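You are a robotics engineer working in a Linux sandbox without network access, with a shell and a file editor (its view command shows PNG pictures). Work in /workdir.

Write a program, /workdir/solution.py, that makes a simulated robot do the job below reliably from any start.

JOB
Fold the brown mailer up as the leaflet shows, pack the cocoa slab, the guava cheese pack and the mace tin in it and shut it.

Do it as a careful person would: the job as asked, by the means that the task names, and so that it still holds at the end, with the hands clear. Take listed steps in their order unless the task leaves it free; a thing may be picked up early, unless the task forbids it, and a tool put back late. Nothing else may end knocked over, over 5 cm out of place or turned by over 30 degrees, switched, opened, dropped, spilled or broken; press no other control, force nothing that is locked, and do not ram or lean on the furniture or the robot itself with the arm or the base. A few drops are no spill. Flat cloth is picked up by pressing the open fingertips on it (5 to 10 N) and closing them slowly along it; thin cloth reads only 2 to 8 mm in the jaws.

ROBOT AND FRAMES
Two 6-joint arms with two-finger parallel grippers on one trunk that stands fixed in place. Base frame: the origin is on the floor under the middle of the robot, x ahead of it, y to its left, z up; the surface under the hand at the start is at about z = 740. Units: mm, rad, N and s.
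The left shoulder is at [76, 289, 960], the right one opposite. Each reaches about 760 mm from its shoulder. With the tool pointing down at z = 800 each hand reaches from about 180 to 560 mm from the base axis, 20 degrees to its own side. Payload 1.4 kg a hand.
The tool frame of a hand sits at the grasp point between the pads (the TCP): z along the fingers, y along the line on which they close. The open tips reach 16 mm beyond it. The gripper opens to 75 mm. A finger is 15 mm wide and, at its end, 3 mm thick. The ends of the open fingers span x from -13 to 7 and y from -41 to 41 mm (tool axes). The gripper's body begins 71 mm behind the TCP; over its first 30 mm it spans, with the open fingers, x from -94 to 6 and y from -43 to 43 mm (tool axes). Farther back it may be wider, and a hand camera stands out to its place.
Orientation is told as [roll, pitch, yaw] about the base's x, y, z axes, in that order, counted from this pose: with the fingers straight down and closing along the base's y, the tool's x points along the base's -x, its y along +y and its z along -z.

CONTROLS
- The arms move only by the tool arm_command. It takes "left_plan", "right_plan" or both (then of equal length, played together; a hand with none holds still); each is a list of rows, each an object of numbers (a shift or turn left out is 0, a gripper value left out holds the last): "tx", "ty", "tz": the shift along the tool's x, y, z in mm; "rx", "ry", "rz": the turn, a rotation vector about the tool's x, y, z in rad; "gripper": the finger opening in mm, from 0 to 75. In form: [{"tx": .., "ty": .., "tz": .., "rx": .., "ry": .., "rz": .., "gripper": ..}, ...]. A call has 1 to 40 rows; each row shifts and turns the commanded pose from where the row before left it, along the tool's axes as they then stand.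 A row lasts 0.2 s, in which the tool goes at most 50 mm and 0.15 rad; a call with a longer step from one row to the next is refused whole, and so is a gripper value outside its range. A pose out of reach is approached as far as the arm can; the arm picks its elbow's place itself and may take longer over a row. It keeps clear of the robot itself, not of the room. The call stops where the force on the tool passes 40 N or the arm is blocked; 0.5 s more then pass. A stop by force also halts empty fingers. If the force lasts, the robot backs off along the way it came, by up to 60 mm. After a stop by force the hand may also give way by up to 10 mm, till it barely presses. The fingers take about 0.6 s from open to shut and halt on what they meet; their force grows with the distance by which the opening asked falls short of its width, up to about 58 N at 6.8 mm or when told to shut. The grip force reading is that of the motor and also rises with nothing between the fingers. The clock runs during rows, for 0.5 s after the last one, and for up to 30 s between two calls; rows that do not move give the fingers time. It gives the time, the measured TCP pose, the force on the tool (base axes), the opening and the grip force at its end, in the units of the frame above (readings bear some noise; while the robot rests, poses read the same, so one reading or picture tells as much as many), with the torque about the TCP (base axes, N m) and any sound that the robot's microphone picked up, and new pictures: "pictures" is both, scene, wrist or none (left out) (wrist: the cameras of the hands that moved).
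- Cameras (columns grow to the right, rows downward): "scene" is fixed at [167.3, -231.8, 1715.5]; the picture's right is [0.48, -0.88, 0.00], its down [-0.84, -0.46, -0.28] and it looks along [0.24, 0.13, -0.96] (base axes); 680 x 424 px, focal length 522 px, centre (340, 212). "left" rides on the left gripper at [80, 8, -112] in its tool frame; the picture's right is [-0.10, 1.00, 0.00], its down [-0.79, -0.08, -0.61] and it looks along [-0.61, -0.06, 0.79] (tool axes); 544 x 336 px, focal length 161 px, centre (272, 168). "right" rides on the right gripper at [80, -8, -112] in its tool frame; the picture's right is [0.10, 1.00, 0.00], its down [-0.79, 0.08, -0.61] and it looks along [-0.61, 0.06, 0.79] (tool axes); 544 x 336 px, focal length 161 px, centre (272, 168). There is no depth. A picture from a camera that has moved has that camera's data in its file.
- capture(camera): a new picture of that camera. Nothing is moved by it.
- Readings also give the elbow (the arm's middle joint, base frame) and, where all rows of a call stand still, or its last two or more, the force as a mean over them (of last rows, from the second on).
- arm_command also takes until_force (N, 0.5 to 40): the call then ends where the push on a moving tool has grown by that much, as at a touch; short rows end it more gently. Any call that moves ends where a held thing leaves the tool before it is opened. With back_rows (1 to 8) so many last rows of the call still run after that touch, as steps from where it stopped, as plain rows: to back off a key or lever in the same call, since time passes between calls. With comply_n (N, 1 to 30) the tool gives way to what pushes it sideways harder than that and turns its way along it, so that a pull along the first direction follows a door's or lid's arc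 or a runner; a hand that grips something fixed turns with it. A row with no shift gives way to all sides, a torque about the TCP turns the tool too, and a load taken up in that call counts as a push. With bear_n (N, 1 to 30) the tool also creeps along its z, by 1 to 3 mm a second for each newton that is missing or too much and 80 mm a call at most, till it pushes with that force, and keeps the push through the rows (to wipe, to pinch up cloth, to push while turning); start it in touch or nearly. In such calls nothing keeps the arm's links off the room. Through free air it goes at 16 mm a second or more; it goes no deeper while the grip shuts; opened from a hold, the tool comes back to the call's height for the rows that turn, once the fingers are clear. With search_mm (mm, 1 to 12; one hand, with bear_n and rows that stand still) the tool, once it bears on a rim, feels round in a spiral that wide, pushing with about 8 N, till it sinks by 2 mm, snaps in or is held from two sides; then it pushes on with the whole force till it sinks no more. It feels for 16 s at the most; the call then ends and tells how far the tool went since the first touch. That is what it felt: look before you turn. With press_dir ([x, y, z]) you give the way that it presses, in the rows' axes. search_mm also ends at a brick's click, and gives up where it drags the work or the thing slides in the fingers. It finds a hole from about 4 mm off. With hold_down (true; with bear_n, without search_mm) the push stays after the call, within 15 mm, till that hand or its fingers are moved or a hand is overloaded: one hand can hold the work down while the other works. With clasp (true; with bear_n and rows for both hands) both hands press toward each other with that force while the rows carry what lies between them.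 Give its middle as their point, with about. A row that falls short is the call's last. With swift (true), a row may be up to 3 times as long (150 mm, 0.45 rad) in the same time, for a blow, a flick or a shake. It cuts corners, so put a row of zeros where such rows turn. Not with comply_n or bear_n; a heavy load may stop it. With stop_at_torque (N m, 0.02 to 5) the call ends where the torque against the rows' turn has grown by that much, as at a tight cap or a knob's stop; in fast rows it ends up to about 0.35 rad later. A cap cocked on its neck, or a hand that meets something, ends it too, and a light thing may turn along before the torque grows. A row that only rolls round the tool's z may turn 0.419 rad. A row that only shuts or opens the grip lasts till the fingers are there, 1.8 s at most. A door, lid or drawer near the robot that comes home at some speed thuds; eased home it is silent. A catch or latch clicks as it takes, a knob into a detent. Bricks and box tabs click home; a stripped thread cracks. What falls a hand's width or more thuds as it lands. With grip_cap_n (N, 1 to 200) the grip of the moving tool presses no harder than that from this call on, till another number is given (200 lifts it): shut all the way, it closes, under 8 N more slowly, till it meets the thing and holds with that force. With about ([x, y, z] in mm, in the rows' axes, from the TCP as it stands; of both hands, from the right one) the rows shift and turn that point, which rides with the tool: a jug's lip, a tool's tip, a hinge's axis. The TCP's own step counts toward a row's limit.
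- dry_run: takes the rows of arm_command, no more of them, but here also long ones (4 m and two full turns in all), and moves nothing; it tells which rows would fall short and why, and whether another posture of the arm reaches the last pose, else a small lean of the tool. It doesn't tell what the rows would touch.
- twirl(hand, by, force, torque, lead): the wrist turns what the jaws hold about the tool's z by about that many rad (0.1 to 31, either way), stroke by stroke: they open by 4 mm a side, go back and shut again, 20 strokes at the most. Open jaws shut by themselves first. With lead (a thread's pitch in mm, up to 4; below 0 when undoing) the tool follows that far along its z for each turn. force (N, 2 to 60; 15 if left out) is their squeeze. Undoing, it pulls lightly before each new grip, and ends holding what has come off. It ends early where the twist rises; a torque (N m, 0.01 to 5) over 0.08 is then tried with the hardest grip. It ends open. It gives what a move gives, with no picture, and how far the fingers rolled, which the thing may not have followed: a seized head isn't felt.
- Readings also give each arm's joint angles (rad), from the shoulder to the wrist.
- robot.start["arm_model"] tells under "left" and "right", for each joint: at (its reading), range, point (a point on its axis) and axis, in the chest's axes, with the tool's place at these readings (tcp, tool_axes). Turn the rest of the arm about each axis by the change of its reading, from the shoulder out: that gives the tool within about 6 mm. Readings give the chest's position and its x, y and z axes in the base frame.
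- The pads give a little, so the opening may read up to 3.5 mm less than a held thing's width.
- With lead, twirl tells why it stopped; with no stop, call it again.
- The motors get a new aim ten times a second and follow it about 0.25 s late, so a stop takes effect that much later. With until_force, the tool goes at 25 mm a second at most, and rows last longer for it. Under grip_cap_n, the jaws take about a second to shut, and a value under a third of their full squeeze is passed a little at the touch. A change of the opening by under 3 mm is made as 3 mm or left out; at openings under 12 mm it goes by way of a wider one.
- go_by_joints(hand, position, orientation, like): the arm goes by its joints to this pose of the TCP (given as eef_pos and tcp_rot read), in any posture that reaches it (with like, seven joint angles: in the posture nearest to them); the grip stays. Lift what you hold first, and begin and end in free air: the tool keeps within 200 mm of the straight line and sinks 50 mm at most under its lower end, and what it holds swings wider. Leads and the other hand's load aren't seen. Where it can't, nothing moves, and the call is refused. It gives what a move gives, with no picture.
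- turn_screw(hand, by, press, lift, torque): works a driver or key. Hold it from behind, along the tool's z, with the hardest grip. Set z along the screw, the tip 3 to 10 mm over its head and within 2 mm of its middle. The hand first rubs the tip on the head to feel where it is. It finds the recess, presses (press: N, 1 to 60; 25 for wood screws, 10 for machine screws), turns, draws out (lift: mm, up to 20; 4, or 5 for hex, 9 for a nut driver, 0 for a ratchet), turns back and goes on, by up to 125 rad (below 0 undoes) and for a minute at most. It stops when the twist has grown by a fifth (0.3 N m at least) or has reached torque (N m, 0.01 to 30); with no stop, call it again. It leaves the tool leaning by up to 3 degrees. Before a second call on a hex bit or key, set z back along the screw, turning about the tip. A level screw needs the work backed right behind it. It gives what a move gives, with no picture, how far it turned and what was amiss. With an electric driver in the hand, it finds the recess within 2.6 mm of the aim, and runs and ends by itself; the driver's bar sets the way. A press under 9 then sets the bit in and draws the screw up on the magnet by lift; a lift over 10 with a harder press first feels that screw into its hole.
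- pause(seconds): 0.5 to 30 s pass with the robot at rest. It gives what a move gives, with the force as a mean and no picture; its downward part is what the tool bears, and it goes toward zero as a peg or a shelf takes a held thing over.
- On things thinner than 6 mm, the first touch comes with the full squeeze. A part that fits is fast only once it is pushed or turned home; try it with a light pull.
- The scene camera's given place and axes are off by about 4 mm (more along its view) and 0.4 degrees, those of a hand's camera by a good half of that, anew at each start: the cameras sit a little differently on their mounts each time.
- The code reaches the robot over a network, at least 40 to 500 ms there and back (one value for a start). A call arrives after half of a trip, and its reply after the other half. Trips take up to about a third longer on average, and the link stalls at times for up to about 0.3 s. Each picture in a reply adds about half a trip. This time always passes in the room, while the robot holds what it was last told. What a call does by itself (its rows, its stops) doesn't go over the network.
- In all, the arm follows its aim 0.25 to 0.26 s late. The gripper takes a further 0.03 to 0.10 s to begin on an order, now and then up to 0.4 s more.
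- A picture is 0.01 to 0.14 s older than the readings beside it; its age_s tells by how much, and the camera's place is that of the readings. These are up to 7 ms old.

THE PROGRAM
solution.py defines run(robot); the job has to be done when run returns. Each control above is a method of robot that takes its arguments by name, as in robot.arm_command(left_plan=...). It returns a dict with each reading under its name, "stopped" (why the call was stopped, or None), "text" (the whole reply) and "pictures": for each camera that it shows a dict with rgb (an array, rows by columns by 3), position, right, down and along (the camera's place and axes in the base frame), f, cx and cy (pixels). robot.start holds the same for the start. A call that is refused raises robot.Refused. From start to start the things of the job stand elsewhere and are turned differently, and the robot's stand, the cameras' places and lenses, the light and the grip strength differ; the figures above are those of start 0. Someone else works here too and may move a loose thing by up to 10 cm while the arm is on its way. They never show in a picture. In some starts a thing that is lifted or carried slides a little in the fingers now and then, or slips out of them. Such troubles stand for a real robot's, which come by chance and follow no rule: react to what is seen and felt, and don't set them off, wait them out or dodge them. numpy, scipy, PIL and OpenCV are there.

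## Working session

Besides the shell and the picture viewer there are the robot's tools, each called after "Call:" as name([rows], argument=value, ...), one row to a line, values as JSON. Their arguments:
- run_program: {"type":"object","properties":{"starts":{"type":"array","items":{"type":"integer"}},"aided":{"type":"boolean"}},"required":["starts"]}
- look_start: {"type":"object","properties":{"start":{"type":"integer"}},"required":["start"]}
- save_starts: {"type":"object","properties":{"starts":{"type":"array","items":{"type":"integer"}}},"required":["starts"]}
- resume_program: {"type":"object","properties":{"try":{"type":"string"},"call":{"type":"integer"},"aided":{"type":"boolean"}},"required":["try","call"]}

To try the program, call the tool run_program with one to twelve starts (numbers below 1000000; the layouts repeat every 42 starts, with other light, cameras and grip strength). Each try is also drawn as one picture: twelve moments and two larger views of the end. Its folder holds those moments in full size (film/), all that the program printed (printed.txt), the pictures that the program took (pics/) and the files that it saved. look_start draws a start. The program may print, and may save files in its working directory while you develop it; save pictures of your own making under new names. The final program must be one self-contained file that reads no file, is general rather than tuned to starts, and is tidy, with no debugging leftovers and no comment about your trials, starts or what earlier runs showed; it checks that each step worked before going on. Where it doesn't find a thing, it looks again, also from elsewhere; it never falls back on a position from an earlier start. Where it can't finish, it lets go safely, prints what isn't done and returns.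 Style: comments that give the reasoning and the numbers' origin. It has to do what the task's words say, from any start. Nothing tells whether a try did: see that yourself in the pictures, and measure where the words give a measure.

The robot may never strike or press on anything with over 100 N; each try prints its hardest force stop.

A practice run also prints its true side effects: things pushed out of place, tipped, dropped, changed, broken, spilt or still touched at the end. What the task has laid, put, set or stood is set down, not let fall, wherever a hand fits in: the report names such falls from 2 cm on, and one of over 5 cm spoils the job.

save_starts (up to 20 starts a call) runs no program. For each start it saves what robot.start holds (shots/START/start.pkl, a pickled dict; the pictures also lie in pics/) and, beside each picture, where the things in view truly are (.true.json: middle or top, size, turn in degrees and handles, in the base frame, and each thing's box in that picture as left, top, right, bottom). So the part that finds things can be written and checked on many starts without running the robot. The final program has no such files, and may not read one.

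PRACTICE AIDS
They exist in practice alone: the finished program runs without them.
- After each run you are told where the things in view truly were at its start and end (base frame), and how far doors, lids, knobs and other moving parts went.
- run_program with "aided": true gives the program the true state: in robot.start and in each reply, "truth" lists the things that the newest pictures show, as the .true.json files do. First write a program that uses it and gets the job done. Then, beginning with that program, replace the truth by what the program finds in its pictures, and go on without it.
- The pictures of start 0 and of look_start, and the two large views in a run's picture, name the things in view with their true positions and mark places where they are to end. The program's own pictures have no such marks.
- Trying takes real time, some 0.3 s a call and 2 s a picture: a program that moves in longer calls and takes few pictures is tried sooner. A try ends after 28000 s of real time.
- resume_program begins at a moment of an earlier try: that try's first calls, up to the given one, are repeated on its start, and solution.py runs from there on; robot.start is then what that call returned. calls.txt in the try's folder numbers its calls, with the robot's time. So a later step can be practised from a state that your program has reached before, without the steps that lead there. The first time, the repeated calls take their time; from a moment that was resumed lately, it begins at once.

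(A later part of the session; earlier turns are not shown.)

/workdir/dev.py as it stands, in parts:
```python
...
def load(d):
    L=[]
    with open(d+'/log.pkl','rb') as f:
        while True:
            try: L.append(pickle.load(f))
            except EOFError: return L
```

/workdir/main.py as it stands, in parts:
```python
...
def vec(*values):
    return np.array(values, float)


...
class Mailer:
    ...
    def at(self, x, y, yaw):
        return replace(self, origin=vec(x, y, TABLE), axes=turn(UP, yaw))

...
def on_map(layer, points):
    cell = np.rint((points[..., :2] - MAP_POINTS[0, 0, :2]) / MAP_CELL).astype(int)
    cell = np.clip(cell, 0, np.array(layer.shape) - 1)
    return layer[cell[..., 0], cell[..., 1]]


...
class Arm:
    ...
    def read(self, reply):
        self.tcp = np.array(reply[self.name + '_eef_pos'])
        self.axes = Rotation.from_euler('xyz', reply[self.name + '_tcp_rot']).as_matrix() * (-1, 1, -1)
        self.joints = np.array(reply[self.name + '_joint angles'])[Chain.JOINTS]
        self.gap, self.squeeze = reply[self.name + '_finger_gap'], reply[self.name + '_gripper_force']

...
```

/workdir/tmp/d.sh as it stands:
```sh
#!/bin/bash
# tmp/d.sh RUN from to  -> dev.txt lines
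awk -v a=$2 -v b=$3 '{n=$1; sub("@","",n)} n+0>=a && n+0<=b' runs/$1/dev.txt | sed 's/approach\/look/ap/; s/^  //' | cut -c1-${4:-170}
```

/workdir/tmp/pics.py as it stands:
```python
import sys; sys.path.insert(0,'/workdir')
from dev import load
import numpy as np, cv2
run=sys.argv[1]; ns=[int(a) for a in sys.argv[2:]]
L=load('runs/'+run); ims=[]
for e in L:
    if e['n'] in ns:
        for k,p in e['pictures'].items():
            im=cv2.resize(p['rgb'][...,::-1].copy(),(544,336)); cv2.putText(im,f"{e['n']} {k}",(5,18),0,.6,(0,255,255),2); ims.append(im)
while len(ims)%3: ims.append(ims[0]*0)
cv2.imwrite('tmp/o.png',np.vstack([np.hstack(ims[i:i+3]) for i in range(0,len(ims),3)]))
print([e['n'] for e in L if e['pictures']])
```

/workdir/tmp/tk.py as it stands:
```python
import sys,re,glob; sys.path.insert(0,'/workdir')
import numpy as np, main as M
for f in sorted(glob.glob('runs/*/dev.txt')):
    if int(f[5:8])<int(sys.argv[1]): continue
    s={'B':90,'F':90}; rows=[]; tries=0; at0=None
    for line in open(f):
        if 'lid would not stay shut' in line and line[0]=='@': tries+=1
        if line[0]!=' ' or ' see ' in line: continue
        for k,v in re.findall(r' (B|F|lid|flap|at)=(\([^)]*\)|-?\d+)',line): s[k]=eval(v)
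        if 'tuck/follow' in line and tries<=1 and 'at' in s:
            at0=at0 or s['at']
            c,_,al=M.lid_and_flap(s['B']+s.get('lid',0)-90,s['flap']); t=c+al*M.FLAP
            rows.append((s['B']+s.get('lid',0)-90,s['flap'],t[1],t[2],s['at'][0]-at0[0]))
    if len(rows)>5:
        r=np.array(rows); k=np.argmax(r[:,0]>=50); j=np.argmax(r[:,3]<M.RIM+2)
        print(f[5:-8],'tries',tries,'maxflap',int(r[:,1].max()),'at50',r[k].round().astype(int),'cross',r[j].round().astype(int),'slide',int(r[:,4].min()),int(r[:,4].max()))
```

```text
truly, parts that move: brown mailer left back ear turns from 90 (shut) to 0 (open) degrees: 0 at the start, -27.9 to 152.9 on the way, 89.5 at the end; brown mailer back wall turns from 90 (shut) to 0 (open) degrees: -0 at the start, -0 to 148.3 on the way, 91.2 at the end; brown mailer right lid wing turns from 90 (shut) to 0 (open) degrees: 0 at the start, 0 to 172 on the way, 95.2 at the end; brown mailer left outer wall turns from 90 (shut) to 0 (open) degrees: -0 at the start, -0 to 90.4 on the way, 89.6 at the end; brown mailer left lid wing turns from 90 (shut) to 0 (open) degrees: 0 at the start, 0 to 172 on the way, 95.3 at the end; brown mailer left wall top turns from 90 (shut) to 0 (open) degrees: -0 at the start, -0 to 98.9 on the way, 89.3 at the end; brown mailer lid turns from 90 (shut) to 0 (open) degrees: -0 at the start, -8.9 to 91.5 on the way, 91.5 at the end; brown mailer right back ear turns from 90 (shut) to 0 (open) degrees: 0 at the start, -27.9 to 168.1 on the way, 89.5 at the end
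   349 lock_side/squeeze_side/stroke_side STOP row 3 (right hand): the held thing left the tool; the commanded pose is
0@0[] 1@50[0,1,1] 2@70[7] 3@163[2] 4@191[2] 5@226[1] 6@235[1,1,1] 7@291[1,1,1] 8@371[1] 9@385[1] 10@399[1] 11@413[1] 12@430[1] 13@447[1,1] DONE n=499 1108s real 1757s

start 216: the program ran to its end; ended at 1062 s after 509 calls; force stops 0; side effects: none; picture: runs/098_start216/film.png
truly, at the start (base frame, mm): brown mailer middle [296.0, -125.0, 741.0], turned 134.0 degrees; cocoa slab middle [415.0, 99.0, 748.0], turned 129.0 degrees; brown mailer inside top [293.0, -128.0, 743.0], turned 134.0 degrees; guava cheese pack middle [338.0, 227.0, 748.0], turned 12.0 degrees; mace tin middle [273.0, -498.0, 748.0], turned -145.0 degrees; brown mailer right front ear middle [285.0, 6.0, 741.0], turned to -0.0 degrees (shut 90.0, open 0.0); brown mailer right outer wall middle [216.0, -41.0, 741.0], turned to -0.0 degrees (shut 90.0, open 0.0); brown mailer right wall top middle [191.0, -16.0, 741.0], turned to -0.0 degrees (shut 90.0, open 0.0); brown mailer right inner wall middle [167.0, 10.0, 741.0], turned to -0.0 degrees (shut 90.0, open 0.0); brown mailer front wall middle [356.0, -68.0, 741.0], turned to 0.0 degrees (shut 90.0, open 0.0); brown mailer left back ear middle [307.0, -257.0, 741.0], turned to 0.0 degrees (shut 90.0, open 0.0); brown mailer left outer wall middle [376.0, -209.0, 741.0], turned to -0.0 degrees (shut 90.0, open 0.0); brown mailer right back ear middle [165.0, -108.0, 741.0], turned to 0.0 degrees (shut 90.0, open 0.0); brown mailer left wall top middle [401.0, -235.0, 741.0], turned to -0.0 degrees (shut 90.0, open 0.0); brown mailer back wall middle [235.0, -184.0, 741.0], turned to -0.0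 degrees (shut 90.0, open 0.0); brown mailer left lid wing middle [242.0, -309.0, 741.0], turned to 0.0 degrees (shut 90.0, open 0.0)
truly, at the end (base frame, mm): brown mailer left wall top middle [389.0, 81.0, 807.0], turned to 88.6 degrees (shut 90.0, open 0.0); brown mailer right wall top middle [387.0, -80.0, 807.0], turned to 89.8 degrees (shut 90.0, open 0.0); brown mailer left outer wall middle [389.0, 84.0, 774.0], turned to 89.6 degrees (shut 90.0, open 0.0); brown mailer left inner wall middle [389.0, 77.0, 775.0], turned to 90.8 degrees (shut 90.0, open 0.0); brown mailer right outer wall middle [387.0, -83.0, 774.0], turned to 89.6 degrees (shut 90.0, open 0.0); brown mailer right inner wall middle [387.0, -76.0, 775.0], turned to 89.5 degrees (shut 90.0, open 0.0); brown mailer lid middle [388.0, 0.0, 804.0], turned to 91.5 degrees (shut 90.0, open 0.0); brown mailer front wall middle [336.0, 1.0, 774.0], turned to 89.2 degrees (shut 90.0, open 0.0)
truly, parts that move: brown mailer right front ear turns from 90 (shut) to 0 (open) degrees: -0 at the start, -65.1 to 141.8 on the way, 89.4 at the end; brown mailer right outer wall turns from 90 (shut) to 0 (open) degrees: -0 at the start, -0.1 to 90.4 on the way, 89.6 at the end; brown mailer right wall top turns from 90 (shut) to 0 (open) degrees: -0 at the start, -0 to 98.8 on the way, 89.8 at the end; brown mailer right inner wall turns from 90 (shut) to 0 (open) degrees: -0 at the start, -0 to 111.2 on the way, 89.5 at the end; brown mailer front wall turns from 90 (shut) to 0 (open) degrees: 0 at the start, 0 to 157 on the way, 89.2 at the end; brown mailer left back ear turns from 90 (shut) to 0 (open) degrees: 0 at the start, -47.5 to 163.9 on the way, 89.5 at the end; brown mailer left outer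 wall turns from 90 (shut) to 0 (open) degrees: -0 at the start, -0 to 90.4 on the way, 89.6 at the end; brown mailer right back ear turns from 90 (shut) to 0 (open) degrees: 0 at the start, -47.5 to 171.1 on the way, 89.5 at the end
0@0[] 1@50[0,1,1] 2@70[10] 3@190[3] 4@229[2] 5@265[1] 6@274[1,1,1] 7@326[1,1,1] 8@379[1] 9@393[1] 10@407[1] 11@423[1] 12@440[1] 13@457[1,1] DONE n=509 1062s real 1671s

start 217: the program ran to its end; ended at 1007 s after 462 calls; force stops 0; side effects: none; picture: runs/098_start217/film.png
truly, at the start (base frame, mm): brown mailer middle [336.0, -262.0, 741.0], turned -108.0 degrees; cocoa slab middle [545.0, 144.0, 748.0], turned -38.0 degrees; brown mailer inside top [340.0, -263.0, 743.0], turned -108.0 degrees; guava cheese pack middle [446.0, 29.0, 748.0], turned -161.0 degrees; mace tin middle [299.0, -548.0, 748.0], turned 37.0 degrees; brown mailer right wall top middle [288.0, -406.0, 741.0], turned to -0.0 degrees (shut 90.0, open 0.0); brown mailer right outer wall middle [300.0, -372.0, 741.0], turned to -0.0 degrees (shut 90.0, open 0.0); brown mailer right inner wall middle [277.0, -439.0, 741.0], turned to -0.0 degrees (shut 90.0, open 0.0); brown mailer right back ear middle [382.0, -386.0, 741.0], turned to 0.0 degrees (shut 90.0, open 0.0); brown mailer right front ear middle [226.0, -333.0, 741.0], turned to -0.0 degrees (shut 90.0, open 0.0); brown mailer right lid wing middle [464.0, -406.0, 741.0], turned to 0.0 degrees (shut 90.0, open 0.0); brown mailer back wall middle [416.0, -289.0, 741.0], turned to -0.0 degrees (shut 90.0, open 0.0); brown mailer front wall middle [257.0, -236.0, 741.0], turned to 0.0 degrees (shut 90.0, open 0.0); brown mailer lid middle [494.0, -315.0, 741.0], turned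 to -0.0 degrees (shut 90.0, open 0.0); brown mailer left back ear middle [447.0, -191.0, 741.0], turned to 0.0 degrees (shut 90.0, open 0.0); brown mailer tuck flap middle [569.0, -340.0, 741.0], turned to -0.0 degrees (shut 90.0, open 0.0)
truly, at the end (base frame, mm): brown mailer left wall top middle [389.0, 81.0, 807.0], turned to 89.6 degrees (shut 90.0, open 0.0); brown mailer right wall top middle [386.0, -79.0, 807.0], turned to 88.4 degrees (shut 90.0, open 0.0); brown mailer left outer wall middle [390.0, 84.0, 774.0], turned to 89.6 degrees (shut 90.0, open 0.0); brown mailer right outer wall middle [386.0, -83.0, 774.0], turned to 89.6 degrees (shut 90.0, open 0.0); brown mailer left inner wall middle [389.0, 77.0, 775.0], turned to 89.8 degrees (shut 90.0, open 0.0); brown mailer right inner wall middle [386.0, -75.0, 775.0], turned to 91.0 degrees (shut 90.0, open 0.0); brown mailer lid middle [388.0, 1.0, 804.0], turned to 91.5 degrees (shut 90.0, open 0.0); brown mailer front wall middle [336.0, 2.0, 774.0], turned to 89.2 degrees (shut 90.0, open 0.0)
truly, parts that move: brown mailer right wall top turns from 90 (shut) to 0 (open) degrees: -0 at the start, -0 to 98.5 on the way, 88.4 at the end; brown mailer right outer wall turns from 90 (shut) to 0 (open) degrees: -0 at the start, -0 to 90.4 on the way, 89.6 at the end; brown mailer right inner wall turns from 90 (shut) to 0 (open) degrees: -0 at the start, -0 to 110.6 on the way, 91 at the end; brown mailer right back ear turns from 90 (shut) to 0 (open) degrees: 0 at the start, -44.9 to 170.3 on the way, 89.5 at the end; brown mailer right front ear turns from 90 (shut) to 0 (open) degrees: -0 at the start, -56.6 to 143.8 on the way, 89.4 at the end; brown mailer right lid wing turns from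 90 (shut) to 0 (open) degrees: 0 at the start, 0 to 172 on the way, 95 at the end; brown mailer back wall turns from 90 (shut) to 0 (open) degrees: -0 at the start, -0 to 152.5 on the way, 91.2 at the end; brown mailer front wall turns from 90 (shut) to 0 (open) degrees: 0 at the start, 0 to 154.4 on the way, 89.2 at the end
0@0[] 1@50[0,1,1] 2@70[6] 3@154[2] 4@182[2] 5@219[1] 6@228[1,1,1] 7@282[1,1,1] 8@334[1] 9@348[1] 10@362[1] 11@376[1] 12@393[1] 13@410[1,1] DONE n=462 1006s real 1619s

start 218: the program ran to its end; ended at 959 s after 435 calls; force stops 0; side effects: none; picture: runs/098_start218/film.png
truly, at the start (base frame, mm): brown mailer middle [307.0, 55.0, 741.0], turned -107.0 degrees; cocoa slab middle [229.0, 371.0, 748.0], turned -114.0 degrees; brown mailer inside top [311.0, 53.0, 743.0], turned -107.0 degrees; guava cheese pack middle [324.0, 327.0, 748.0], turned 153.0 degrees; mace tin middle [404.0, -181.0, 748.0], turned 87.0 degrees; brown mailer right outer wall middle [273.0, -56.0, 741.0], turned to -0.0 degrees (shut 90.0, open 0.0); brown mailer right front ear middle [198.0, -19.0, 741.0], turned to -0.0 degrees (shut 90.0, open 0.0); brown mailer left inner wall middle [362.0, 233.0, 741.0], turned to -0.0 degrees (shut 90.0, open 0.0); brown mailer front wall middle [227.0, 79.0, 741.0], turned to 0.0 degrees (shut 90.0, open 0.0); brown mailer left wall top middle [352.0, 200.0, 741.0], turned to -0.0 degrees (shut 90.0, open 0.0); brown mailer left front ear middle [258.0, 177.0, 741.0], turned to -0.0 degrees (shut 90.0, open 0.0); brown mailer right wall top middle [263.0, -91.0, 741.0], turned to -0.0 degrees (shut 90.0, open 0.0); brown mailer left outer wall middle [341.0, 165.0, 741.0], turned to -0.0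 degrees (shut 90.0, open 0.0); brown mailer right back ear middle [356.0, -68.0, 741.0], turned to 0.0 degrees (shut 90.0, open 0.0); brown mailer back wall middle [388.0, 30.0, 741.0], turned to -0.0 degrees (shut 90.0, open 0.0); brown mailer right inner wall middle [252.0, -124.0, 741.0], turned to -0.0 degrees (shut 90.0, open 0.0)
truly, at the end (base frame, mm): brown mailer right wall top middle [367.0, -82.0, 806.0], turned to 91.8 degrees (shut 90.0, open 0.0); brown mailer left wall top middle [369.0, 79.0, 807.0], turned to 89.2 degrees (shut 90.0, open 0.0); brown mailer right outer wall middle [367.0, -85.0, 774.0], turned to 89.6 degrees (shut 90.0, open 0.0); brown mailer left outer wall middle [369.0, 82.0, 774.0], turned to 89.6 degrees (shut 90.0, open 0.0); brown mailer right inner wall middle [367.0, -78.0, 775.0], turned to 87.6 degrees (shut 90.0, open 0.0); brown mailer left inner wall middle [369.0, 75.0, 775.0], turned to 90.2 degrees (shut 90.0, open 0.0); brown mailer left lid wing middle [371.0, 69.0, 780.0], turned to 94.3 degrees (shut 90.0, open 0.0); brown mailer lid middle [368.0, -2.0, 804.0], turned to 91.5 degrees (shut 90.0, open 0.0); brown mailer front wall middle [316.0, -1.0, 774.0], turned to 89.2 degrees (shut 90.0, open 0.0); leaflet middle [727.0, 146.0, 873.0], turned -82.0 degrees
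truly, parts that move: brown mailer right outer wall turns from 90 (shut) to 0 (open) degrees: -0 at the start, -0 to 90.4 on the way, 89.6 at the end; brown mailer right front ear turns from 90 (shut) to 0 (open) degrees: -0 at the start, -59 to 139.1 on the way, 89.4 at the end; brown mailer left inner wall turns from 90 (shut) to 0 (open) degrees: -0 at the start, -0 to 110.9 on the way, 90.2 at the end; brown mailer front wall turns from 90 (shut) to 0 (open) degrees: 0 at the start, 0 to 155.1 on the way, 89.2 at the end; brown mailer left wall top turns from 90 (shut) to 0 (open) degrees: -0 at the start, -0 to 98.9 on the way, 89.2 at the end; brown mailer left front ear turns from 90 (shut) to 0 (open) degrees: -0 at the start, -59 to 143.2 on the way, 89.4 at the end; brown mailer right wall top turns from 90 (shut) to 0 (open) degrees: -0 at the start, -0 to 99 on the way, 91.8 at the end; brown mailer left outer wall turns from 90 (shut) to 0 (open) degrees: -0 at the start, -0 to 90.4 on the way, 89.6 at the end
   1 survey/travel CLIP left  row 5: would meet the other arm; short by 10.0 mm and 0.0 rad)
0@0[] 1@51[1,1,1] 2@81[2] 3@129[2] 4@157[2] 5@192[1] 6@201[1,1,1] 7@257[1,1,1] 8@307[1] 9@321[1] 10@335[1] 11@349[1] 12@366[1] 13@383[1,1] DONE n=435 959s real 1471s

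start 219: the program ran to its end; ended at 1086 s after 461 calls; force stops 0; side effects: none; picture: runs/098_start219/film.png
truly, at the start (base frame, mm): brown mailer middle [479.0, -266.0, 741.0], turned -28.0 degrees; cocoa slab middle [475.0, 340.0, 748.0], turned 124.0 degrees; brown mailer inside top [481.0, -262.0, 743.0], turned -28.0 degrees; guava cheese pack middle [333.0, 19.0, 748.0], turned -113.0 degrees; mace tin middle [498.0, -516.0, 748.0], turned 109.0 degrees; brown mailer left front ear middle [350.0, -291.0, 741.0], turned to -0.0 degrees (shut 90.0, open 0.0); brown mailer left wall top middle [344.0, -195.0, 741.0], turned to -0.0 degrees (shut 90.0, open 0.0); brown mailer left inner wall middle [313.0, -179.0, 741.0], turned to -0.0 degrees (shut 90.0, open 0.0); brown mailer left outer wall middle [376.0, -212.0, 741.0], turned to -0.0 degrees (shut 90.0, open 0.0); brown mailer left lid wing middle [471.0, -74.0, 741.0], turned to 0.0 degrees (shut 90.0, open 0.0); brown mailer left back ear middle [426.0, -145.0, 741.0], turned to 0.0 degrees (shut 90.0, open 0.0); brown mailer front wall middle [440.0, -340.0, 741.0], turned to 0.0 degrees (shut 90.0, open 0.0); brown mailer back wall middle [518.0, -191.0, 741.0], turned to -0.0 degrees (shut 90.0, open 0.0); brown mailer lid middle [556.0, -118.0, 741.0], turned to -0.0 degrees (shut 90.0, open 0.0); brown mailer right front ear middle [531.0, -386.0, 741.0], turned to -0.0 degrees (shut 90.0, open 0.0); brown mailer tuck flap middle [593.0, -49.0, 741.0], turned to -0.0 degrees (shut 90.0, open 0.0)
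truly, at the end (base frame, mm): brown mailer left wall top middle [391.0, 84.0, 807.0], turned to 88.3 degrees (shut 90.0, open 0.0); brown mailer right wall top middle [390.0, -77.0, 807.0], turned to 87.7 degrees (shut 90.0, open 0.0); brown mailer left outer wall middle [391.0, 87.0, 774.0], turned to 89.6 degrees (shut 90.0, open 0.0); brown mailer right outer wall middle [390.0, -80.0, 774.0], turned to 89.6 degrees (shut 90.0, open 0.0); brown mailer left inner wall middle [391.0, 80.0, 775.0], turned to 91.0 degrees (shut 90.0, open 0.0); brown mailer right inner wall middle [390.0, -73.0, 775.0], turned to 91.7 degrees (shut 90.0, open 0.0); brown mailer lid middle [391.0, 4.0, 804.0], turned to 91.5 degrees (shut 90.0, open 0.0); brown mailer front wall middle [338.0, 4.0, 774.0], turned to 89.2 degrees (shut 90.0, open 0.0)
truly, parts that move: brown mailer left front ear turns from 90 (shut) to 0 (open) degrees: -0 at the start, -51.2 to 140.5 on the way, 89.4 at the end; brown mailer left wall top turns from 90 (shut) to 0 (open) degrees: -0 at the start, -0 to 98.7 on the way, 88.3 at the end; brown mailer left inner wall turns from 90 (shut) to 0 (open) degrees: -0 at the start, -0 to 109.8 on the way, 91 at the end; brown mailer left outer wall turns from 90 (shut) to 0 (open) degrees: -0 at the start, -0 to 90.4 on the way, 89.6 at the end; brown mailer left lid wing turns from 90 (shut) to 0 (open) degrees: 0 at the start, 0 to 172 on the way, 95.8 at the end; brown mailer left back ear turns from 90 (shut) to 0 (open) degrees: 0 at the start, -47 to 158.5 on the way, 89.5 at the end; brown mailer front wall turns from 90 (shut) to 0 (open) degrees: 0 at the start, 0 to 152.8 on the way, 89.2 at the end; brown mailer back wall turns from 90 (shut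) to 0 (open) degrees: -0 at the start, -0.1 to 153 on the way, 91.2 at the end
   438 insist/tuck/follow STOP row 2 (right hand): the held thing left the tool; the commanded pose is
0@0[] 1@50[0,1,2] 2@76[3] 3@133[4] 4@186[2] 5@222[1] 6@231[1,1,1] 7@283[1,1,1] 8@331[1] 9@345[1] 10@359[1] 11@374[1] 12@391[1] 13@408[1,1] DONE n=461 1084s real 1627s

start 220: the program ran to its end; ended at 1060 s after 495 calls; force stops 0; side effects: none; picture: runs/098_start220/film.png
truly, at the start (base frame, mm): brown mailer middle [410.0, 11.0, 741.0], turned 98.0 degrees; cocoa slab middle [373.0, 446.0, 748.0], turned 61.0 degrees; brown mailer inside top [406.0, 11.0, 743.0], turned 98.0 degrees; guava cheese pack middle [246.0, 278.0, 748.0], turned -8.0 degrees; mace tin middle [307.0, -227.0, 748.0], turned 84.0 degrees; brown mailer lid middle [245.0, -12.0, 741.0], turned to -0.0 degrees (shut 90.0, open 0.0); brown mailer right inner wall middle [384.0, 196.0, 741.0], turned to -0.0 degrees (shut 90.0, open 0.0); brown mailer back wall middle [327.0, 0.0, 741.0], turned to -0.0 degrees (shut 90.0, open 0.0); brown mailer left lid wing middle [259.0, -106.0, 741.0], turned to 0.0 degrees (shut 90.0, open 0.0); brown mailer right wall top middle [389.0, 162.0, 741.0], turned to -0.0 degrees (shut 90.0, open 0.0); brown mailer tuck flap middle [167.0, -22.0, 741.0], turned to -0.0 degrees (shut 90.0, open 0.0); brown mailer left back ear middle [342.0, -102.0, 741.0], turned to 0.0 degrees (shut 90.0, open 0.0); brown mailer right lid wing middle [232.0, 83.0, 741.0], turned to 0.0 degrees (shut 90.0, open 0.0); brown mailer right outer wall middle [394.0, 126.0, 741.0], turned to -0.0 degrees (shut 90.0, open 0.0); brown mailer right back ear middle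 [314.0, 102.0, 741.0], turned to 0.0 degrees (shut 90.0, open 0.0); brown mailer right front ear middle [478.0, 124.0, 741.0], turned to -0.0 degrees (shut 90.0, open 0.0)
truly, at the end (base frame, mm): brown mailer left wall top middle [378.0, 82.0, 807.0], turned to 89.0 degrees (shut 90.0, open 0.0); brown mailer right wall top middle [373.0, -79.0, 807.0], turned to 89.0 degrees (shut 90.0, open 0.0); brown mailer left outer wall middle [378.0, 85.0, 774.0], turned to 89.6 degrees (shut 90.0, open 0.0); brown mailer left inner wall middle [378.0, 78.0, 775.0], turned to 90.4 degrees (shut 90.0, open 0.0); brown mailer right outer wall middle [373.0, -82.0, 774.0], turned to 89.6 degrees (shut 90.0, open 0.0); brown mailer right inner wall middle [373.0, -75.0, 775.0], turned to 90.4 degrees (shut 90.0, open 0.0); brown mailer lid middle [376.0, 2.0, 804.0], turned to 91.5 degrees (shut 90.0, open 0.0); brown mailer front wall middle [324.0, 3.0, 774.0], turned to 89.2 degrees (shut 90.0, open 0.0)
truly, parts that move: brown mailer lid turns from 90 (shut) to 0 (open) degrees: -0 at the start, -9 to 91.5 on the way, 91.5 at the end; brown mailer right inner wall turns from 90 (shut) to 0 (open) degrees: -0 at the start, -0 to 110 on the way, 90.4 at the end; brown mailer back wall turns from 90 (shut) to 0 (open) degrees: -0 at the start, -0.1 to 152.2 on the way, 91.2 at the end; brown mailer left lid wing turns from 90 (shut) to 0 (open) degrees: 0 at the start, 0 to 172 on the way, 95.3 at the end; brown mailer right wall top turns from 90 (shut) to 0 (open) degrees: -0 at the start, -0 to 98.7 on the way, 89 at the end; brown mailer tuck flap turns from 90 (shut) to 0 (open) degrees: -0 at the start, -0.8 to 127.9 on the way, 88.1 at the end; brown mailer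 left back ear turns from 90 (shut) to 0 (open) degrees: 0 at the start, -43.8 to 157.2 on the way, 89.4 at the end; brown mailer right lid wing turns from 90 (shut) to 0 (open) degrees: 0 at the start, 0 to 172 on the way, 95.4 at the end
0@0[] 1@50[0,1,1] 2@70[7] 3@163[4] 4@214[2] 5@250[1] 6@259[1,1,1] 7@314[1,1,1] 8@365[1] 9@379[1] 10@395[1] 11@409[1] 12@426[1] 13@443[1,1] DONE n=495 1059s real 1603s

start 221: the program ran to its end; ended at 1063 s after 453 calls; force stops 0; side effects: none; picture: runs/098_start221/film.png
truly, at the start (base frame, mm): brown mailer middle [462.0, -156.0, 741.0], turned -94.0 degrees; cocoa slab middle [439.0, 193.0, 748.0], turned -112.0 degrees; brown mailer inside top [466.0, -156.0, 743.0], turned -94.0 degrees; guava cheese pack middle [623.0, 126.0, 748.0], turned 129.0 degrees; mace tin middle [569.0, -406.0, 748.0], turned 169.0 degrees; brown mailer front wall middle [379.0, -150.0, 741.0], turned to 0.0 degrees (shut 90.0, open 0.0); brown mailer left front ear middle [388.0, -48.0, 741.0], turned to -0.0 degrees (shut 90.0, open 0.0); brown mailer right front ear middle [372.0, -252.0, 741.0], turned to -0.0 degrees (shut 90.0, open 0.0); brown mailer left inner wall middle [476.0, 30.0, 741.0], turned to -0.0 degrees (shut 90.0, open 0.0); brown mailer left wall top middle [474.0, -5.0, 741.0], turned to -0.0 degrees (shut 90.0, open 0.0); brown mailer right outer wall middle [454.0, -272.0, 741.0], turned to -0.0 degrees (shut 90.0, open 0.0); brown mailer left outer wall middle [471.0, -40.0, 741.0], turned to -0.0 degrees (shut 90.0, open 0.0); brown mailer right wall top middle [451.0, -308.0, 741.0], turned to -0.0 degrees (shut 90.0, open 0.0); brown mailer right inner wall middle [448.0, -342.0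, 741.0], turned to -0.0 degrees (shut 90.0, open 0.0); brown mailer back wall middle [546.0, -162.0, 741.0], turned to -0.0 degrees (shut 90.0, open 0.0); brown mailer right back ear middle [537.0, -265.0, 741.0], turned to 0.0 degrees (shut 90.0, open 0.0)
truly, at the end (base frame, mm): brown mailer left wall top middle [385.0, 85.0, 806.0], turned to 91.6 degrees (shut 90.0, open 0.0); brown mailer right wall top middle [388.0, -75.0, 807.0], turned to 88.4 degrees (shut 90.0, open 0.0); brown mailer left outer wall middle [385.0, 89.0, 774.0], turned to 89.6 degrees (shut 90.0, open 0.0); brown mailer left inner wall middle [385.0, 81.0, 775.0], turned to 87.8 degrees (shut 90.0, open 0.0); brown mailer right outer wall middle [388.0, -78.0, 774.0], turned to 89.6 degrees (shut 90.0, open 0.0); brown mailer right inner wall middle [388.0, -71.0, 775.0], turned to 91.0 degrees (shut 90.0, open 0.0); brown mailer lid middle [387.0, 5.0, 804.0], turned to 91.5 degrees (shut 90.0, open 0.0); brown mailer front wall middle [335.0, 4.0, 774.0], turned to 89.2 degrees (shut 90.0, open 0.0); brown mailer back wall middle [438.0, 6.0, 774.0], turned to 91.2 degrees (shut 90.0, open 0.0)
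truly, parts that move: brown mailer front wall turns from 90 (shut) to 0 (open) degrees: 0 at the start, 0 to 155.4 on the way, 89.2 at the end; brown mailer left front ear turns from 90 (shut) to 0 (open) degrees: -0 at the start, -59.9 to 139.1 on the way, 89.4 at the end; brown mailer right front ear turns from 90 (shut) to 0 (open) degrees: -0 at the start, -59.9 to 141.4 on the way, 89.4 at the end; brown mailer left inner wall turns from 90 (shut) to 0 (open) degrees: -0 at the start, -0 to 110.4 on the way, 87.8 at the end; brown mailer left wall top turns from 90 (shut) to 0 (open) degrees: -0 at the start, -0 to 99.3 on the way, 91.6 at the end; brown mailer right outer wall turns from 90 (shut) to 0 (open) degrees: -0 at the start, -0 to 90.4 on the way, 89.6 at the end; brown mailer left outer wall turns from 90 (shut) to 0 (open) degrees: -0 at the start, -0 to 90.4 on the way, 89.6 at the end; brown mailer right wall top turns from 90 (shut) to 0 (open) degrees: -0 at the start, -0 to 98.8 on the way, 88.4 at the end
   314 lock_side/squeeze_side/stroke_side STOP row 3 (right hand): the held thing left the tool; the commanded pose is
0@0[] 1@50[0,1,1] 2@70[3] 3@127[3] 4@167[2] 5@203[1] 6@212[1,1,1] 7@268[1,1,1] 8@325[1] 9@339[1] 10@353[1] 11@367[1] 12@384[1] 13@401[1,1] DONE n=453 1062s real 1654s
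```

```bash
cd /workdir; tmp/d.sh 098_start204 60 277 170 | grep -v "see r prise_front/approach\|insist/prise_front/look" | head -90
```

```text
60 114s set_aside mace =(357,-360,772,-13,1) r[134 290  29]g43.8
61 115s set_aside/put mace =(359,-360,749,-13,0) r[132 291   6]g43.8
@62 117s try 1: the cocoa slab stays in the way
69 132s set_aside/pick cocoa=(240,285,770,-178,0) l[ 207 -276   26]g44.9
70 135s set_aside cocoa=(369,395,774,-162,0) l[ 378 -274   29]g44.9
71 136s set_aside/put cocoa=(370,395,752,-162,0) l[ 379 -273    7]g44.9
72 138s set_aside/put cocoa=(370,395,748,-162,0) l[ 375 -275   63]g53.9
@72 138s try 1: the guava cheese pack stays in the way
79 150s set_aside/pick guava=(372,276,768,177,1) l[ 302 -178   24]g41.8
80 152s set_aside guava=(464,353,771,-172,0) l[ 423 -177   27]g41.8
81 154s set_aside/put guava=(465,353,750,-172,0) l[ 424 -176    6]g41.8
82 156s set_aside/put guava=(465,353,748,-172,0) l[ 423 -177   60]g51.0
@82 156s STEP laying the blank out
@82 156s try 1: the blank could not be dragged into place
87 168s drag at=(288,11,742,-139,0) r[ 3 83  2]g0.0 l[158 -79   3]g0.0
88 169s drag at=(292,22,742,-139,0) r[-10  76   2]g0.0 l[168 -86   3]g0.0
89 170s drag at=(292,24,742,-138,0) r[-13  76   2]g0.0 l[169 -87   3]g0.0
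@91 172s try 2: the blank could not be dragged into place
96 182s drag at=(287,19,741,-108,0) r[ 34 138   3]g0.0 l[ 59 -59   4]g0.0
97 184s drag at=(289,19,742,-103,0) r[ 11 144   3]g0.0 l[ 48 -69   3]g0.0
@100 187s try 3: the blank could not be dragged into place
105 197s drag at=(293,5,742,-86,0) r[109  83   3]g0.0 l[95  4  4]g0.0
106 198s drag at=(294,4,741,-80,0) r[100  97   3]g0.0 l[92 -8  4]g0.0
107 199s drag at=(296,4,741,-79,0) r[ 97 101   3]g0.0 l[ 92 -11   4]g0.0
@109 201s try 4: the blank could not be dragged into place
114 210s drag at=(310,10,742,-73,0) r[105  39   2]g0.0 l[116  86   3]g0.0
115 212s drag at=(321,14,742,-70,0) r[99 66  2]g0.0 l[122  90   2]g0.0
@148 276s STEP the front wall
@148 276s try 1: the front wall would not stand
149 279s prise_front/stand_by/travel  CLIP left  row 7: would meet the robot's body; short by 19.0 mm and 0.105 rad) l[220  -6 141]g0.0
150 280s stand_by/travel/settle  CLIP left  row 1: would meet the robot's body; short by 21.0 mm and 0.105 rad) l[220  -6 141]g0.0
152 see r prise_front/ap ok 1 0.96/87 [-2  2  0] 
155 286s insist/prise_front  CLIP right row 2: would meet the robot's body; short by 5.0 mm and 0.017 rad) r[ 37 -47   6]g75.1
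161 see r insist/measure_front/look ok 1 0.94/100 [-3  0  0] F:1/0 fe+:-0/0 fe-:0/0
@161 297s try 2: the front wall would not stand
163 300s stand_by/travel/settle  CLIP left  row 1: would meet the robot's body; short by 20.0 mm and 0.105 rad) l[222  -7 140]g0.0
165 see r prise_front/ap ok 1 0.88/75 [-2  2  0] 
168 307s insist/prise_front  CLIP right row 4: would meet the robot's body; short by 8.0 mm and 0.052 rad) r[ 36 -52   5]g75.1
174 see r insist/measure_front/look ok 1 0.93/99 [-3 -1  0] F:2/0 fe+:0/0 fe-:0/0
@174 318s try 3: the front wall would not stand
176 321s stand_by/travel/settle  CLIP left  row 1: would meet the robot's body; short by 20.0 mm and 0.105 rad) l[223  -6 140]g0.0
178 see r prise_front/ap ok 1 0.91/77 [-2  2  0] 
181 328s insist/prise_front  CLIP right row 4: would meet the robot's body; short by 6.0 mm and 0.052 rad) r[ 37 -53   1]g75.1
183 331s insist/prise_front at=(326,15,742,-69,0) r[ 21 -37  10]g42.0
187 see r insist/measure_front/look ok 1 0.92/98 [-3  0  0] F:1/-0 fe+:-0/0 fe-:-0/0
@187 339s try 4: the front wall would not stand
189 342s stand_by/travel/settle  CLIP left  row 1: would meet the robot's body; short by 5.0 mm and 0.017 rad) l[235  -8 140]g0.0
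191 see r prise_front/ap ok 1 0.88/76 [-2  2  0] 
194 349s insist/prise_front  CLIP right row 2: would meet the robot's body; short by 7.0 mm and 0.017 rad) r[ 34 -48  11]g75.1
200 see r insist/measure_front/look ok 1 0.90/98 [-3  0  0] F:1/-0 fe+:-0/0 fe-:0/0
@200 359s try 5: the front wall would not stand
203 see r prise_front/ap ok 1 0.93/81 [-2  3  1] 
206 369s insist/prise_front  CLIP right row 5: would meet the robot's body; short by 8.0 mm and 0.052 rad) r[ 36 -52   1]g74.5
208 373s insist/prise_front at=(332,17,742,-69,0) r[ 21 -35  76]g75.1
211 see r insist/measure_front/look ok 1 0.94/98 [-2  0  0] F:1/-0 fe+:-1/0 fe-:0/0
@211 378s try 6: the front wall would not stand
214 see r prise_front/ap ok 1 0.85/73 [-1  2  1] 
217 388s insist/prise_front  CLIP right row 5: would meet the robot's body; short by 8.0 mm and 0.035 rad) r[ 33 -53   1]g75.1
219 391s insist/prise_front at=(338,20,742,-68,0) r[ 24 -42   2]g41.5
223 see r insist/measure_front/look ok 1 0.94/98 [-3  0  0] F:1/0 fe+:-1/0 fe-:0/0
@223 398s try 7: the front wall would not stand
226 see r prise_front/ap ok 1 0.98/87 [-2  3  1] 
229 408s insist/prise_front  CLIP right row 7: would meet the robot's body; short by 7.0 mm and 0.035 rad) r[ 36 -55   0]g75.1
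232 413s insist/prise_front at=(349,26,742,-68,0) r[ 26 -40  59]g74.8
235 see r insist/measure_front/look ok 1 0.92/96 [-3  0  1] F:1/0 fe+:-2/0 fe-:-0/0
@235 418s try 8: the front wall would not stand
238 see r prise_front/ap ok 1 0.92/80 [-2  3  1] 
243 431s insist/prise_front F=13 r[ 37 -56   1]g60.6
244 433s insist/prise_front F=28 r[ 36 -55   1]g60.3
246 439s insist/prise_front F=9 r[ 35 -49  43]g75.1
248 see r insist/measure_front/look ok 1 0.93/95 [-3  1  1] F:8/9 fe+:-2/0 fe-:1/0
@248 443s try 9: the front wall would not stand
251 see r prise_front/ap ok 1 0.91/79 [-1  3  1] 
255 454s insist/prise_front at=(347,26,742,-68,0) r[ 35 -52   0]g61.5
256 455s insist/prise_front F=22 r[ 35 -55   0]g61.5
257 457s insist/prise_front F=37 r[ 35 -54   1]g60.6
259 463s insist/prise_front F=16 r[ 34 -48  42]g75.1
261 see r insist/measure_front/look ok 1 0.83/72 [-3  1  1] F:19/16 fe+:-2/0 fe-:-2/0
@261 467s try 10: the front wall would not stand
264 see l pin/ap ok 1 0.91/103 [-3  1  1] 
267 see r push_front/ap ok 1 0.97/80 [0 0 2] 
269 487s insist/push_front/sweep F=146 fe+=-22 fe-=-22 r[26 -3 32]g74.8
270 512s insist/push_front/wait F=152 fe+=-50 fe-=-50
271 516s insist/push_front/sweep F=91 fe+=-27 fe-=-27 r[ 24 -59  53]g74.8
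277 see r insist/measure_front/look ok 1 0.93/95 [-3  1  0] F:90/91 fe+:-25/-27 fe-:-26/-27
@277 528s STEP the back wall
@277 528s try 1: the back wall would not stand
```

```bash
cd /workdir && tmp/d.sh 098_start204 428 528 170; python3 tmp/tk.py 98; for r in runs/098*; do grep FINAL $r/dev.txt | sed "s/.*'at'/at/"; done
```

```text
@428 945s STEP packing the cocoa slab
@428 945s try 1: the cocoa slab could not be packed
435 960s insist/put_in/pick cocoa=(369,397,748,-162,0) l[398 -29   4]g44.7
436 962s insist/put_in/pick cocoa=(363,395,768,-162,1) l[396 -34  24]g44.7
437 966s insist/put_in cocoa=(382,228,768,90,1) l[223 -14  23]g44.7
438 see r insist/put_in/look ok 1 0.83/80 [-2  2  0] 
439 970s insist/put_in cocoa=(385,7,822,89,10) l[-1 -2 79]g44.7
440 972s insist/put_in/put lid=-3 at=(389,2,741,-91,0) cocoa=(397,3,755,89,11) l[-3 10 12]g44.7
441 974s insist/put_in/put lid=-1 at=(384,4,741,-90,0) cocoa=(394,5,751,89,0) l[ 0  8 84]g53.9
@442 977s STEP packing the guava cheese pack
@442 977s try 1: the guava cheese pack could not be packed
500 1091s insist/put_in/pick guava=(465,355,748,-170,0) l[357  70   7]g41.8
501 1092s insist/put_in/pick guava=(460,355,765,-170,1) l[356  66  25]g41.8
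502 1096s insist/put_in guava=(385,231,766,89,2) l[224 -10  25]g41.8
503 see r insist/put_in/look ok 1 0.87/84 [-3  3  0] 
504 1100s insist/put_in guava=(383,10,820,89,12) l[ 1  0 81]g41.8
505 1102s insist/put_in/put guava=(389,7,771,89,12) l[-1  7 32]g41.8
506 1104s insist/put_in/put guava=(388,7,767,89,0) l[ 1  6 87]g50.8
@507 1107s STEP packing the mace tin
@507 1107s try 1: the mace tin could not be packed
513 1123s put_in/pick/travel mace =(411,-295,748,-10,0) r[367 -20  56]g69.9
@514 1123s try 2: the mace tin could not be packed
521 1135s insist/put_in/pick mace =(412,-291,748,-8,0) r[298  31   6]g44.1
522 1136s insist/put_in/pick mace =(409,-291,767,-8,1) r[298  28  26]g44.1
523 1139s insist/put_in mace =(371,-217,770,87,1) r[221 -11  28]g44.1
524 see l insist/put_in/look ok 1 0.85/87 [-3  2  1] 
525 1143s insist/put_in mace =(381,4,825,88,10) r[-2  0 84]g44.1
526 1145s insist/put_in/put mace =(384,6,787,88,10) r[-3  3 45]g44.1
527 1147s insist/put_in/put mace =(384,6,783,88,0) r[-2  4 87]g53.1
@528 1150s STEP the right wing
@528 1150s try 1: a wing would not stay in
098_start204 tries 1 maxflap 124 at50 [ 52 118 -37  70  -5] cross [ 59 116 -39  59  -5] slide -11 0
098_start211 tries 1 maxflap 123 at50 [ 56 112 -43  65   0] cross [ 56 112 -43  65   0] slide -14 0
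098_start212 tries 1 maxflap 115 at50 [ 51 115 -40  72   0] cross [ 55 115 -40  66   0] slide -18 0
098_start213 tries 1 maxflap 115 at50 [ 53 115 -40  69   0] cross [ 56 115 -40  64   0] slide -17 0
098_start214 tries 1 maxflap 122 at50 [ 54 112 -43  68   0] cross [ 54 112 -43  68   0] slide -16 0
098_start215 tries 1 maxflap 124 at50 [ 55 114 -41  66   0] cross [ 55 114 -41  66   0] slide -12 0
098_start216 tries 1 maxflap 124 at50 [ 52 114 -41  71   0] cross [ 55 112 -43  66   0] slide -16 0
098_start217 tries 1 maxflap 123 at50 [ 50 115 -40  74   0] cross [ 61 113 -42  56   0] slide -10 0
098_start218 tries 1 maxflap 124 at50 [ 53 115 -40  69   0] cross [ 56 115 -40  64  -2] slide -17 0
098_start219 tries 1 maxflap 115 at50 [ 54 111 -44  68   0] cross [ 54 111 -44  68   0] slide -12 2
098_start220 tries 1 maxflap 128 at50 [ 53 119 -36  68  -3] cross [ 53 119 -36  68  -3] slide -10 0
098_start221 tries 1 maxflap 126 at50 [ 52 115 -40  70  -2] cross [ 57 113 -42  63  -2] slide -9 0
at: (390, 3, 741, -90, 0), 'cocoa': (397, 5, 751, 89, 0), 'guava': (391, 8, 767, 88, 0), 'mace ': (387, 7, 783, 87, 0)}
at: (399, 7, 741, -92, 0), 'cocoa': (407, 9, 751, -93, 0), 'guava': (402, 10, 767, -92, 0), 'mace ': (397, 7, 783, 88, 0)}
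at: (391, -4, 741, -89, 0), 'cocoa': (398, 0, 751, 89, 0), 'guava': (393, 2, 767, -90, 0), 'mace ': (391, -4, 783, -90, 0)}
at: (360, 4, 741, -91, 0), 'cocoa': (368, 1, 751, 87, 0), 'guava': (359, 2, 767, -93, 0), 'mace ': (360, 2, 783, -93, 0)}
at: (380, 0, 741, -89, 0), 'cocoa': (390, 6, 751, 91, 0), 'guava': (383, 8, 767, -90, 0), 'mace ': (385, 6, 783, 91, 0)}
at: (389, 0, 741, -88, 0), 'cocoa': (395, 0, 751, -90, 0), 'guava': (388, 4, 767, 91, 0), 'mace ': (387, -2, 783, 91, 0)}
at: (388, 0, 741, -91, 0), 'cocoa': (396, 8, 751, 88, 0), 'guava': (391, 6, 767, -91, 0), 'mace ': (386, 4, 783, 89, 0)}
at: (388, 1, 741, -91, 0), 'cocoa': (396, 5, 751, -91, 0), 'guava': (395, 2, 767, 90, 0), 'mace ': (387, 2, 783, 90, 0)}
at: (368, -2, 741, -91, 0), 'cocoa': (376, 1, 751, 89, 0), 'guava': (371, 3, 767, 88, 0), 'mace ': (368, 1, 783, 89, 0)}
at: (390, 4, 741, -90, 0), 'cocoa': (401, 7, 751, 90, 0), 'guava': (397, 2, 767, -89, 0), 'mace ': (396, 3, 783, -89, 0)}
at: (376, 2, 741, -92, 0), 'cocoa': (383, 3, 751, -91, 0), 'guava': (375, 3, 767, -91, 0), 'mace ': (379, 3, 783, 90, 0)}
at: (387, 5, 741, -89, 0), 'cocoa': (393, 7, 751, 90, 0), 'guava': (388, 11, 767, 91, 0), 'mace ': (386, 5, 783, -88, 0)}
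```

```bash
cd /workdir && cat > tmp/wx.py <<'E'
import sys,re,glob,pickle; sys.path.insert(0,'/workdir')
import numpy as np, main as M, dev
from main import *
rows=[]
for f in sorted(glob.glob('runs/0[89]*/dev.txt')):
    if int(f[5:8])<83: continue
    T=open(f).read(); ns=re.findall(r'@(\d+) \d+s STEP the front',T)
    if not ns: continue
    c=pickle.load(open(f[:-7]+f'ck{ns[0]}.pkl','rb'))['d']; w=c['work']; side=c['lead_side']
    def room(x,corners):
        b=w.at(x,-20*side,-90-20*side); return on_map(c['board'], np.array([vec(u * side, v, 0) for u, v in corners]) @ b.axes.T + b.origin).min()
    rows.append((w.origin[0],f[5:-8],int(f.split('start')[1][:-8])%42,T.count('front wall would not stand'),len(re.findall('prise_front  CLIP',T)),[int(room(x,[(-55, 275), (55, 275), (-128, 190)])) for x in (335,345,355,365)],[int(room(x,[(90, 325), (170, 320)])) for x in (335,345,355,365)]))
for r in sorted(rows)[:26]: print(*r)
print(len(rows))
E
python3 tmp/wx.py; python3 tmp/pics.py 098_start204 444 445 446 447 448 449 450 451 452 453 454 455 456 457 458 459 460 461| tail -1
```

```text
325.0 083_start78 36 5 3 [-4, -10, -10, -10] [28, 22, 11, 2]
325.0 098_start204 36 10 7 [-10, -10, -10, -10] [28, 22, 11, 2]
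335.0 085_start19 19 3 2 [20, 8, 2, -10] [147, 145, 143, 141]
345.0 083_start2 2 2 1 [32, 20, 14, 2] [120, 119, 117, 114]
355.0 083_start33 33 3 0 [38, 26, 20, 8] [64, 58, 46, 34]
355.0 095_start1052 2 4 0 [38, 26, 20, 8] [137, 136, 133, 131]
355.0 098_start212 2 3 0 [38, 26, 20, 8] [132, 131, 129, 126]
360.0 098_start220 10 4 0 [35, 24, 19, 9] [77, 71, 59, 47]
365.0 090_start176 8 2 0 [50, 38, 32, 20] [152, 151, 149, 147]
365.0 098_start217 7 2 0 [45, 33, 27, 15] [79, 73, 61, 51]
365.0 098_start218 8 2 0 [47, 35, 29, 19] [152, 151, 149, 147]
370.0 083_start50 8 2 0 [52, 40, 34, 22] [158, 157, 155, 150]
370.0 090_start209 41 3 0 [56, 44, 38, 26] [85, 79, 67, 55]
375.0 083_start15 15 2 0 [170, 158, 152, 140] [176, 170, 158, 146]
375.0 083_start23 23 2 0 [122, 110, 104, 92] [130, 125, 115, 106]
375.0 083_start30 30 4 0 [160, 148, 143, 133] [202, 196, 184, 172]
375.0 083_start45 3 2 0 [196, 184, 178, 166] [268, 263, 255, 247]
375.0 083_start48 6 4 0 [71, 59, 53, 41] [174, 173, 170, 168]
375.0 083_start64 22 3 0 [112, 100, 94, 82] [125, 120, 111, 101]
375.0 083_start70 28 4 0 [74, 62, 56, 44] [100, 95, 87, 78]
375.0 085_start131 5 4 0 [76, 64, 58, 46] [101, 95, 83, 71]
375.0 085_start18 18 2 0 [73, 61, 55, 46] [173, 169, 166, 163]
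375.0 085_start20 20 3 0 [98, 86, 80, 68] [74, 68, 56, 44]
375.0 085_start21 21 3 0 [88, 76, 70, 58] [80, 74, 62, 50]
375.0 085_start25 25 2 0 [150, 138, 132, 120] [121, 115, 103, 91]
375.0 085_start26 26 2 0 [59, 47, 41, 29] [54, 49, 40, 33]
54
[0, 3, 4, 7, 8, 11, 12, 15, 16, 19, 20, 23, 25, 27, 29, 31, 33, 35, 38, 40, 42, 44, 46, 48, 50, 52, 54, 56, 64, 66, 74, 76, 85, 91, 94, 100, 103, 109, 112, 118, 121, 123, 125, 127, 129, 131, 133, 136, 138, 140, 142, 144, 146, 148, 152, 154, 161, 165, 167, 174, 178, 180, 187, 191, 193, 200, 203, 205, 211, 214, 216, 223, 226, 228, 235, 238, 240, 248, 251, 253, 261, 264, 267, 277, 280, 286, 299, 302, 305, 313, 316, 318, 320, 326, 330, 337, 340, 347, 350, 353, 357, 362, 364, 376, 382, 387, 394, 397, 404, 407, 412, 426, 430, 433, 438, 444, 447, 449, 451, 453, 455, 458, 461, 463, 465, 468, 469, 472, 473, 476, 477, 480, 481, 484, 485, 487, 489, 491, 493, 495, 498, 503, 509, 511, 514, 516, 519, 524, 531, 536, 545, 548, 553, 562, 565, 572, 574, 577, 609, 612, 613, 614]
```

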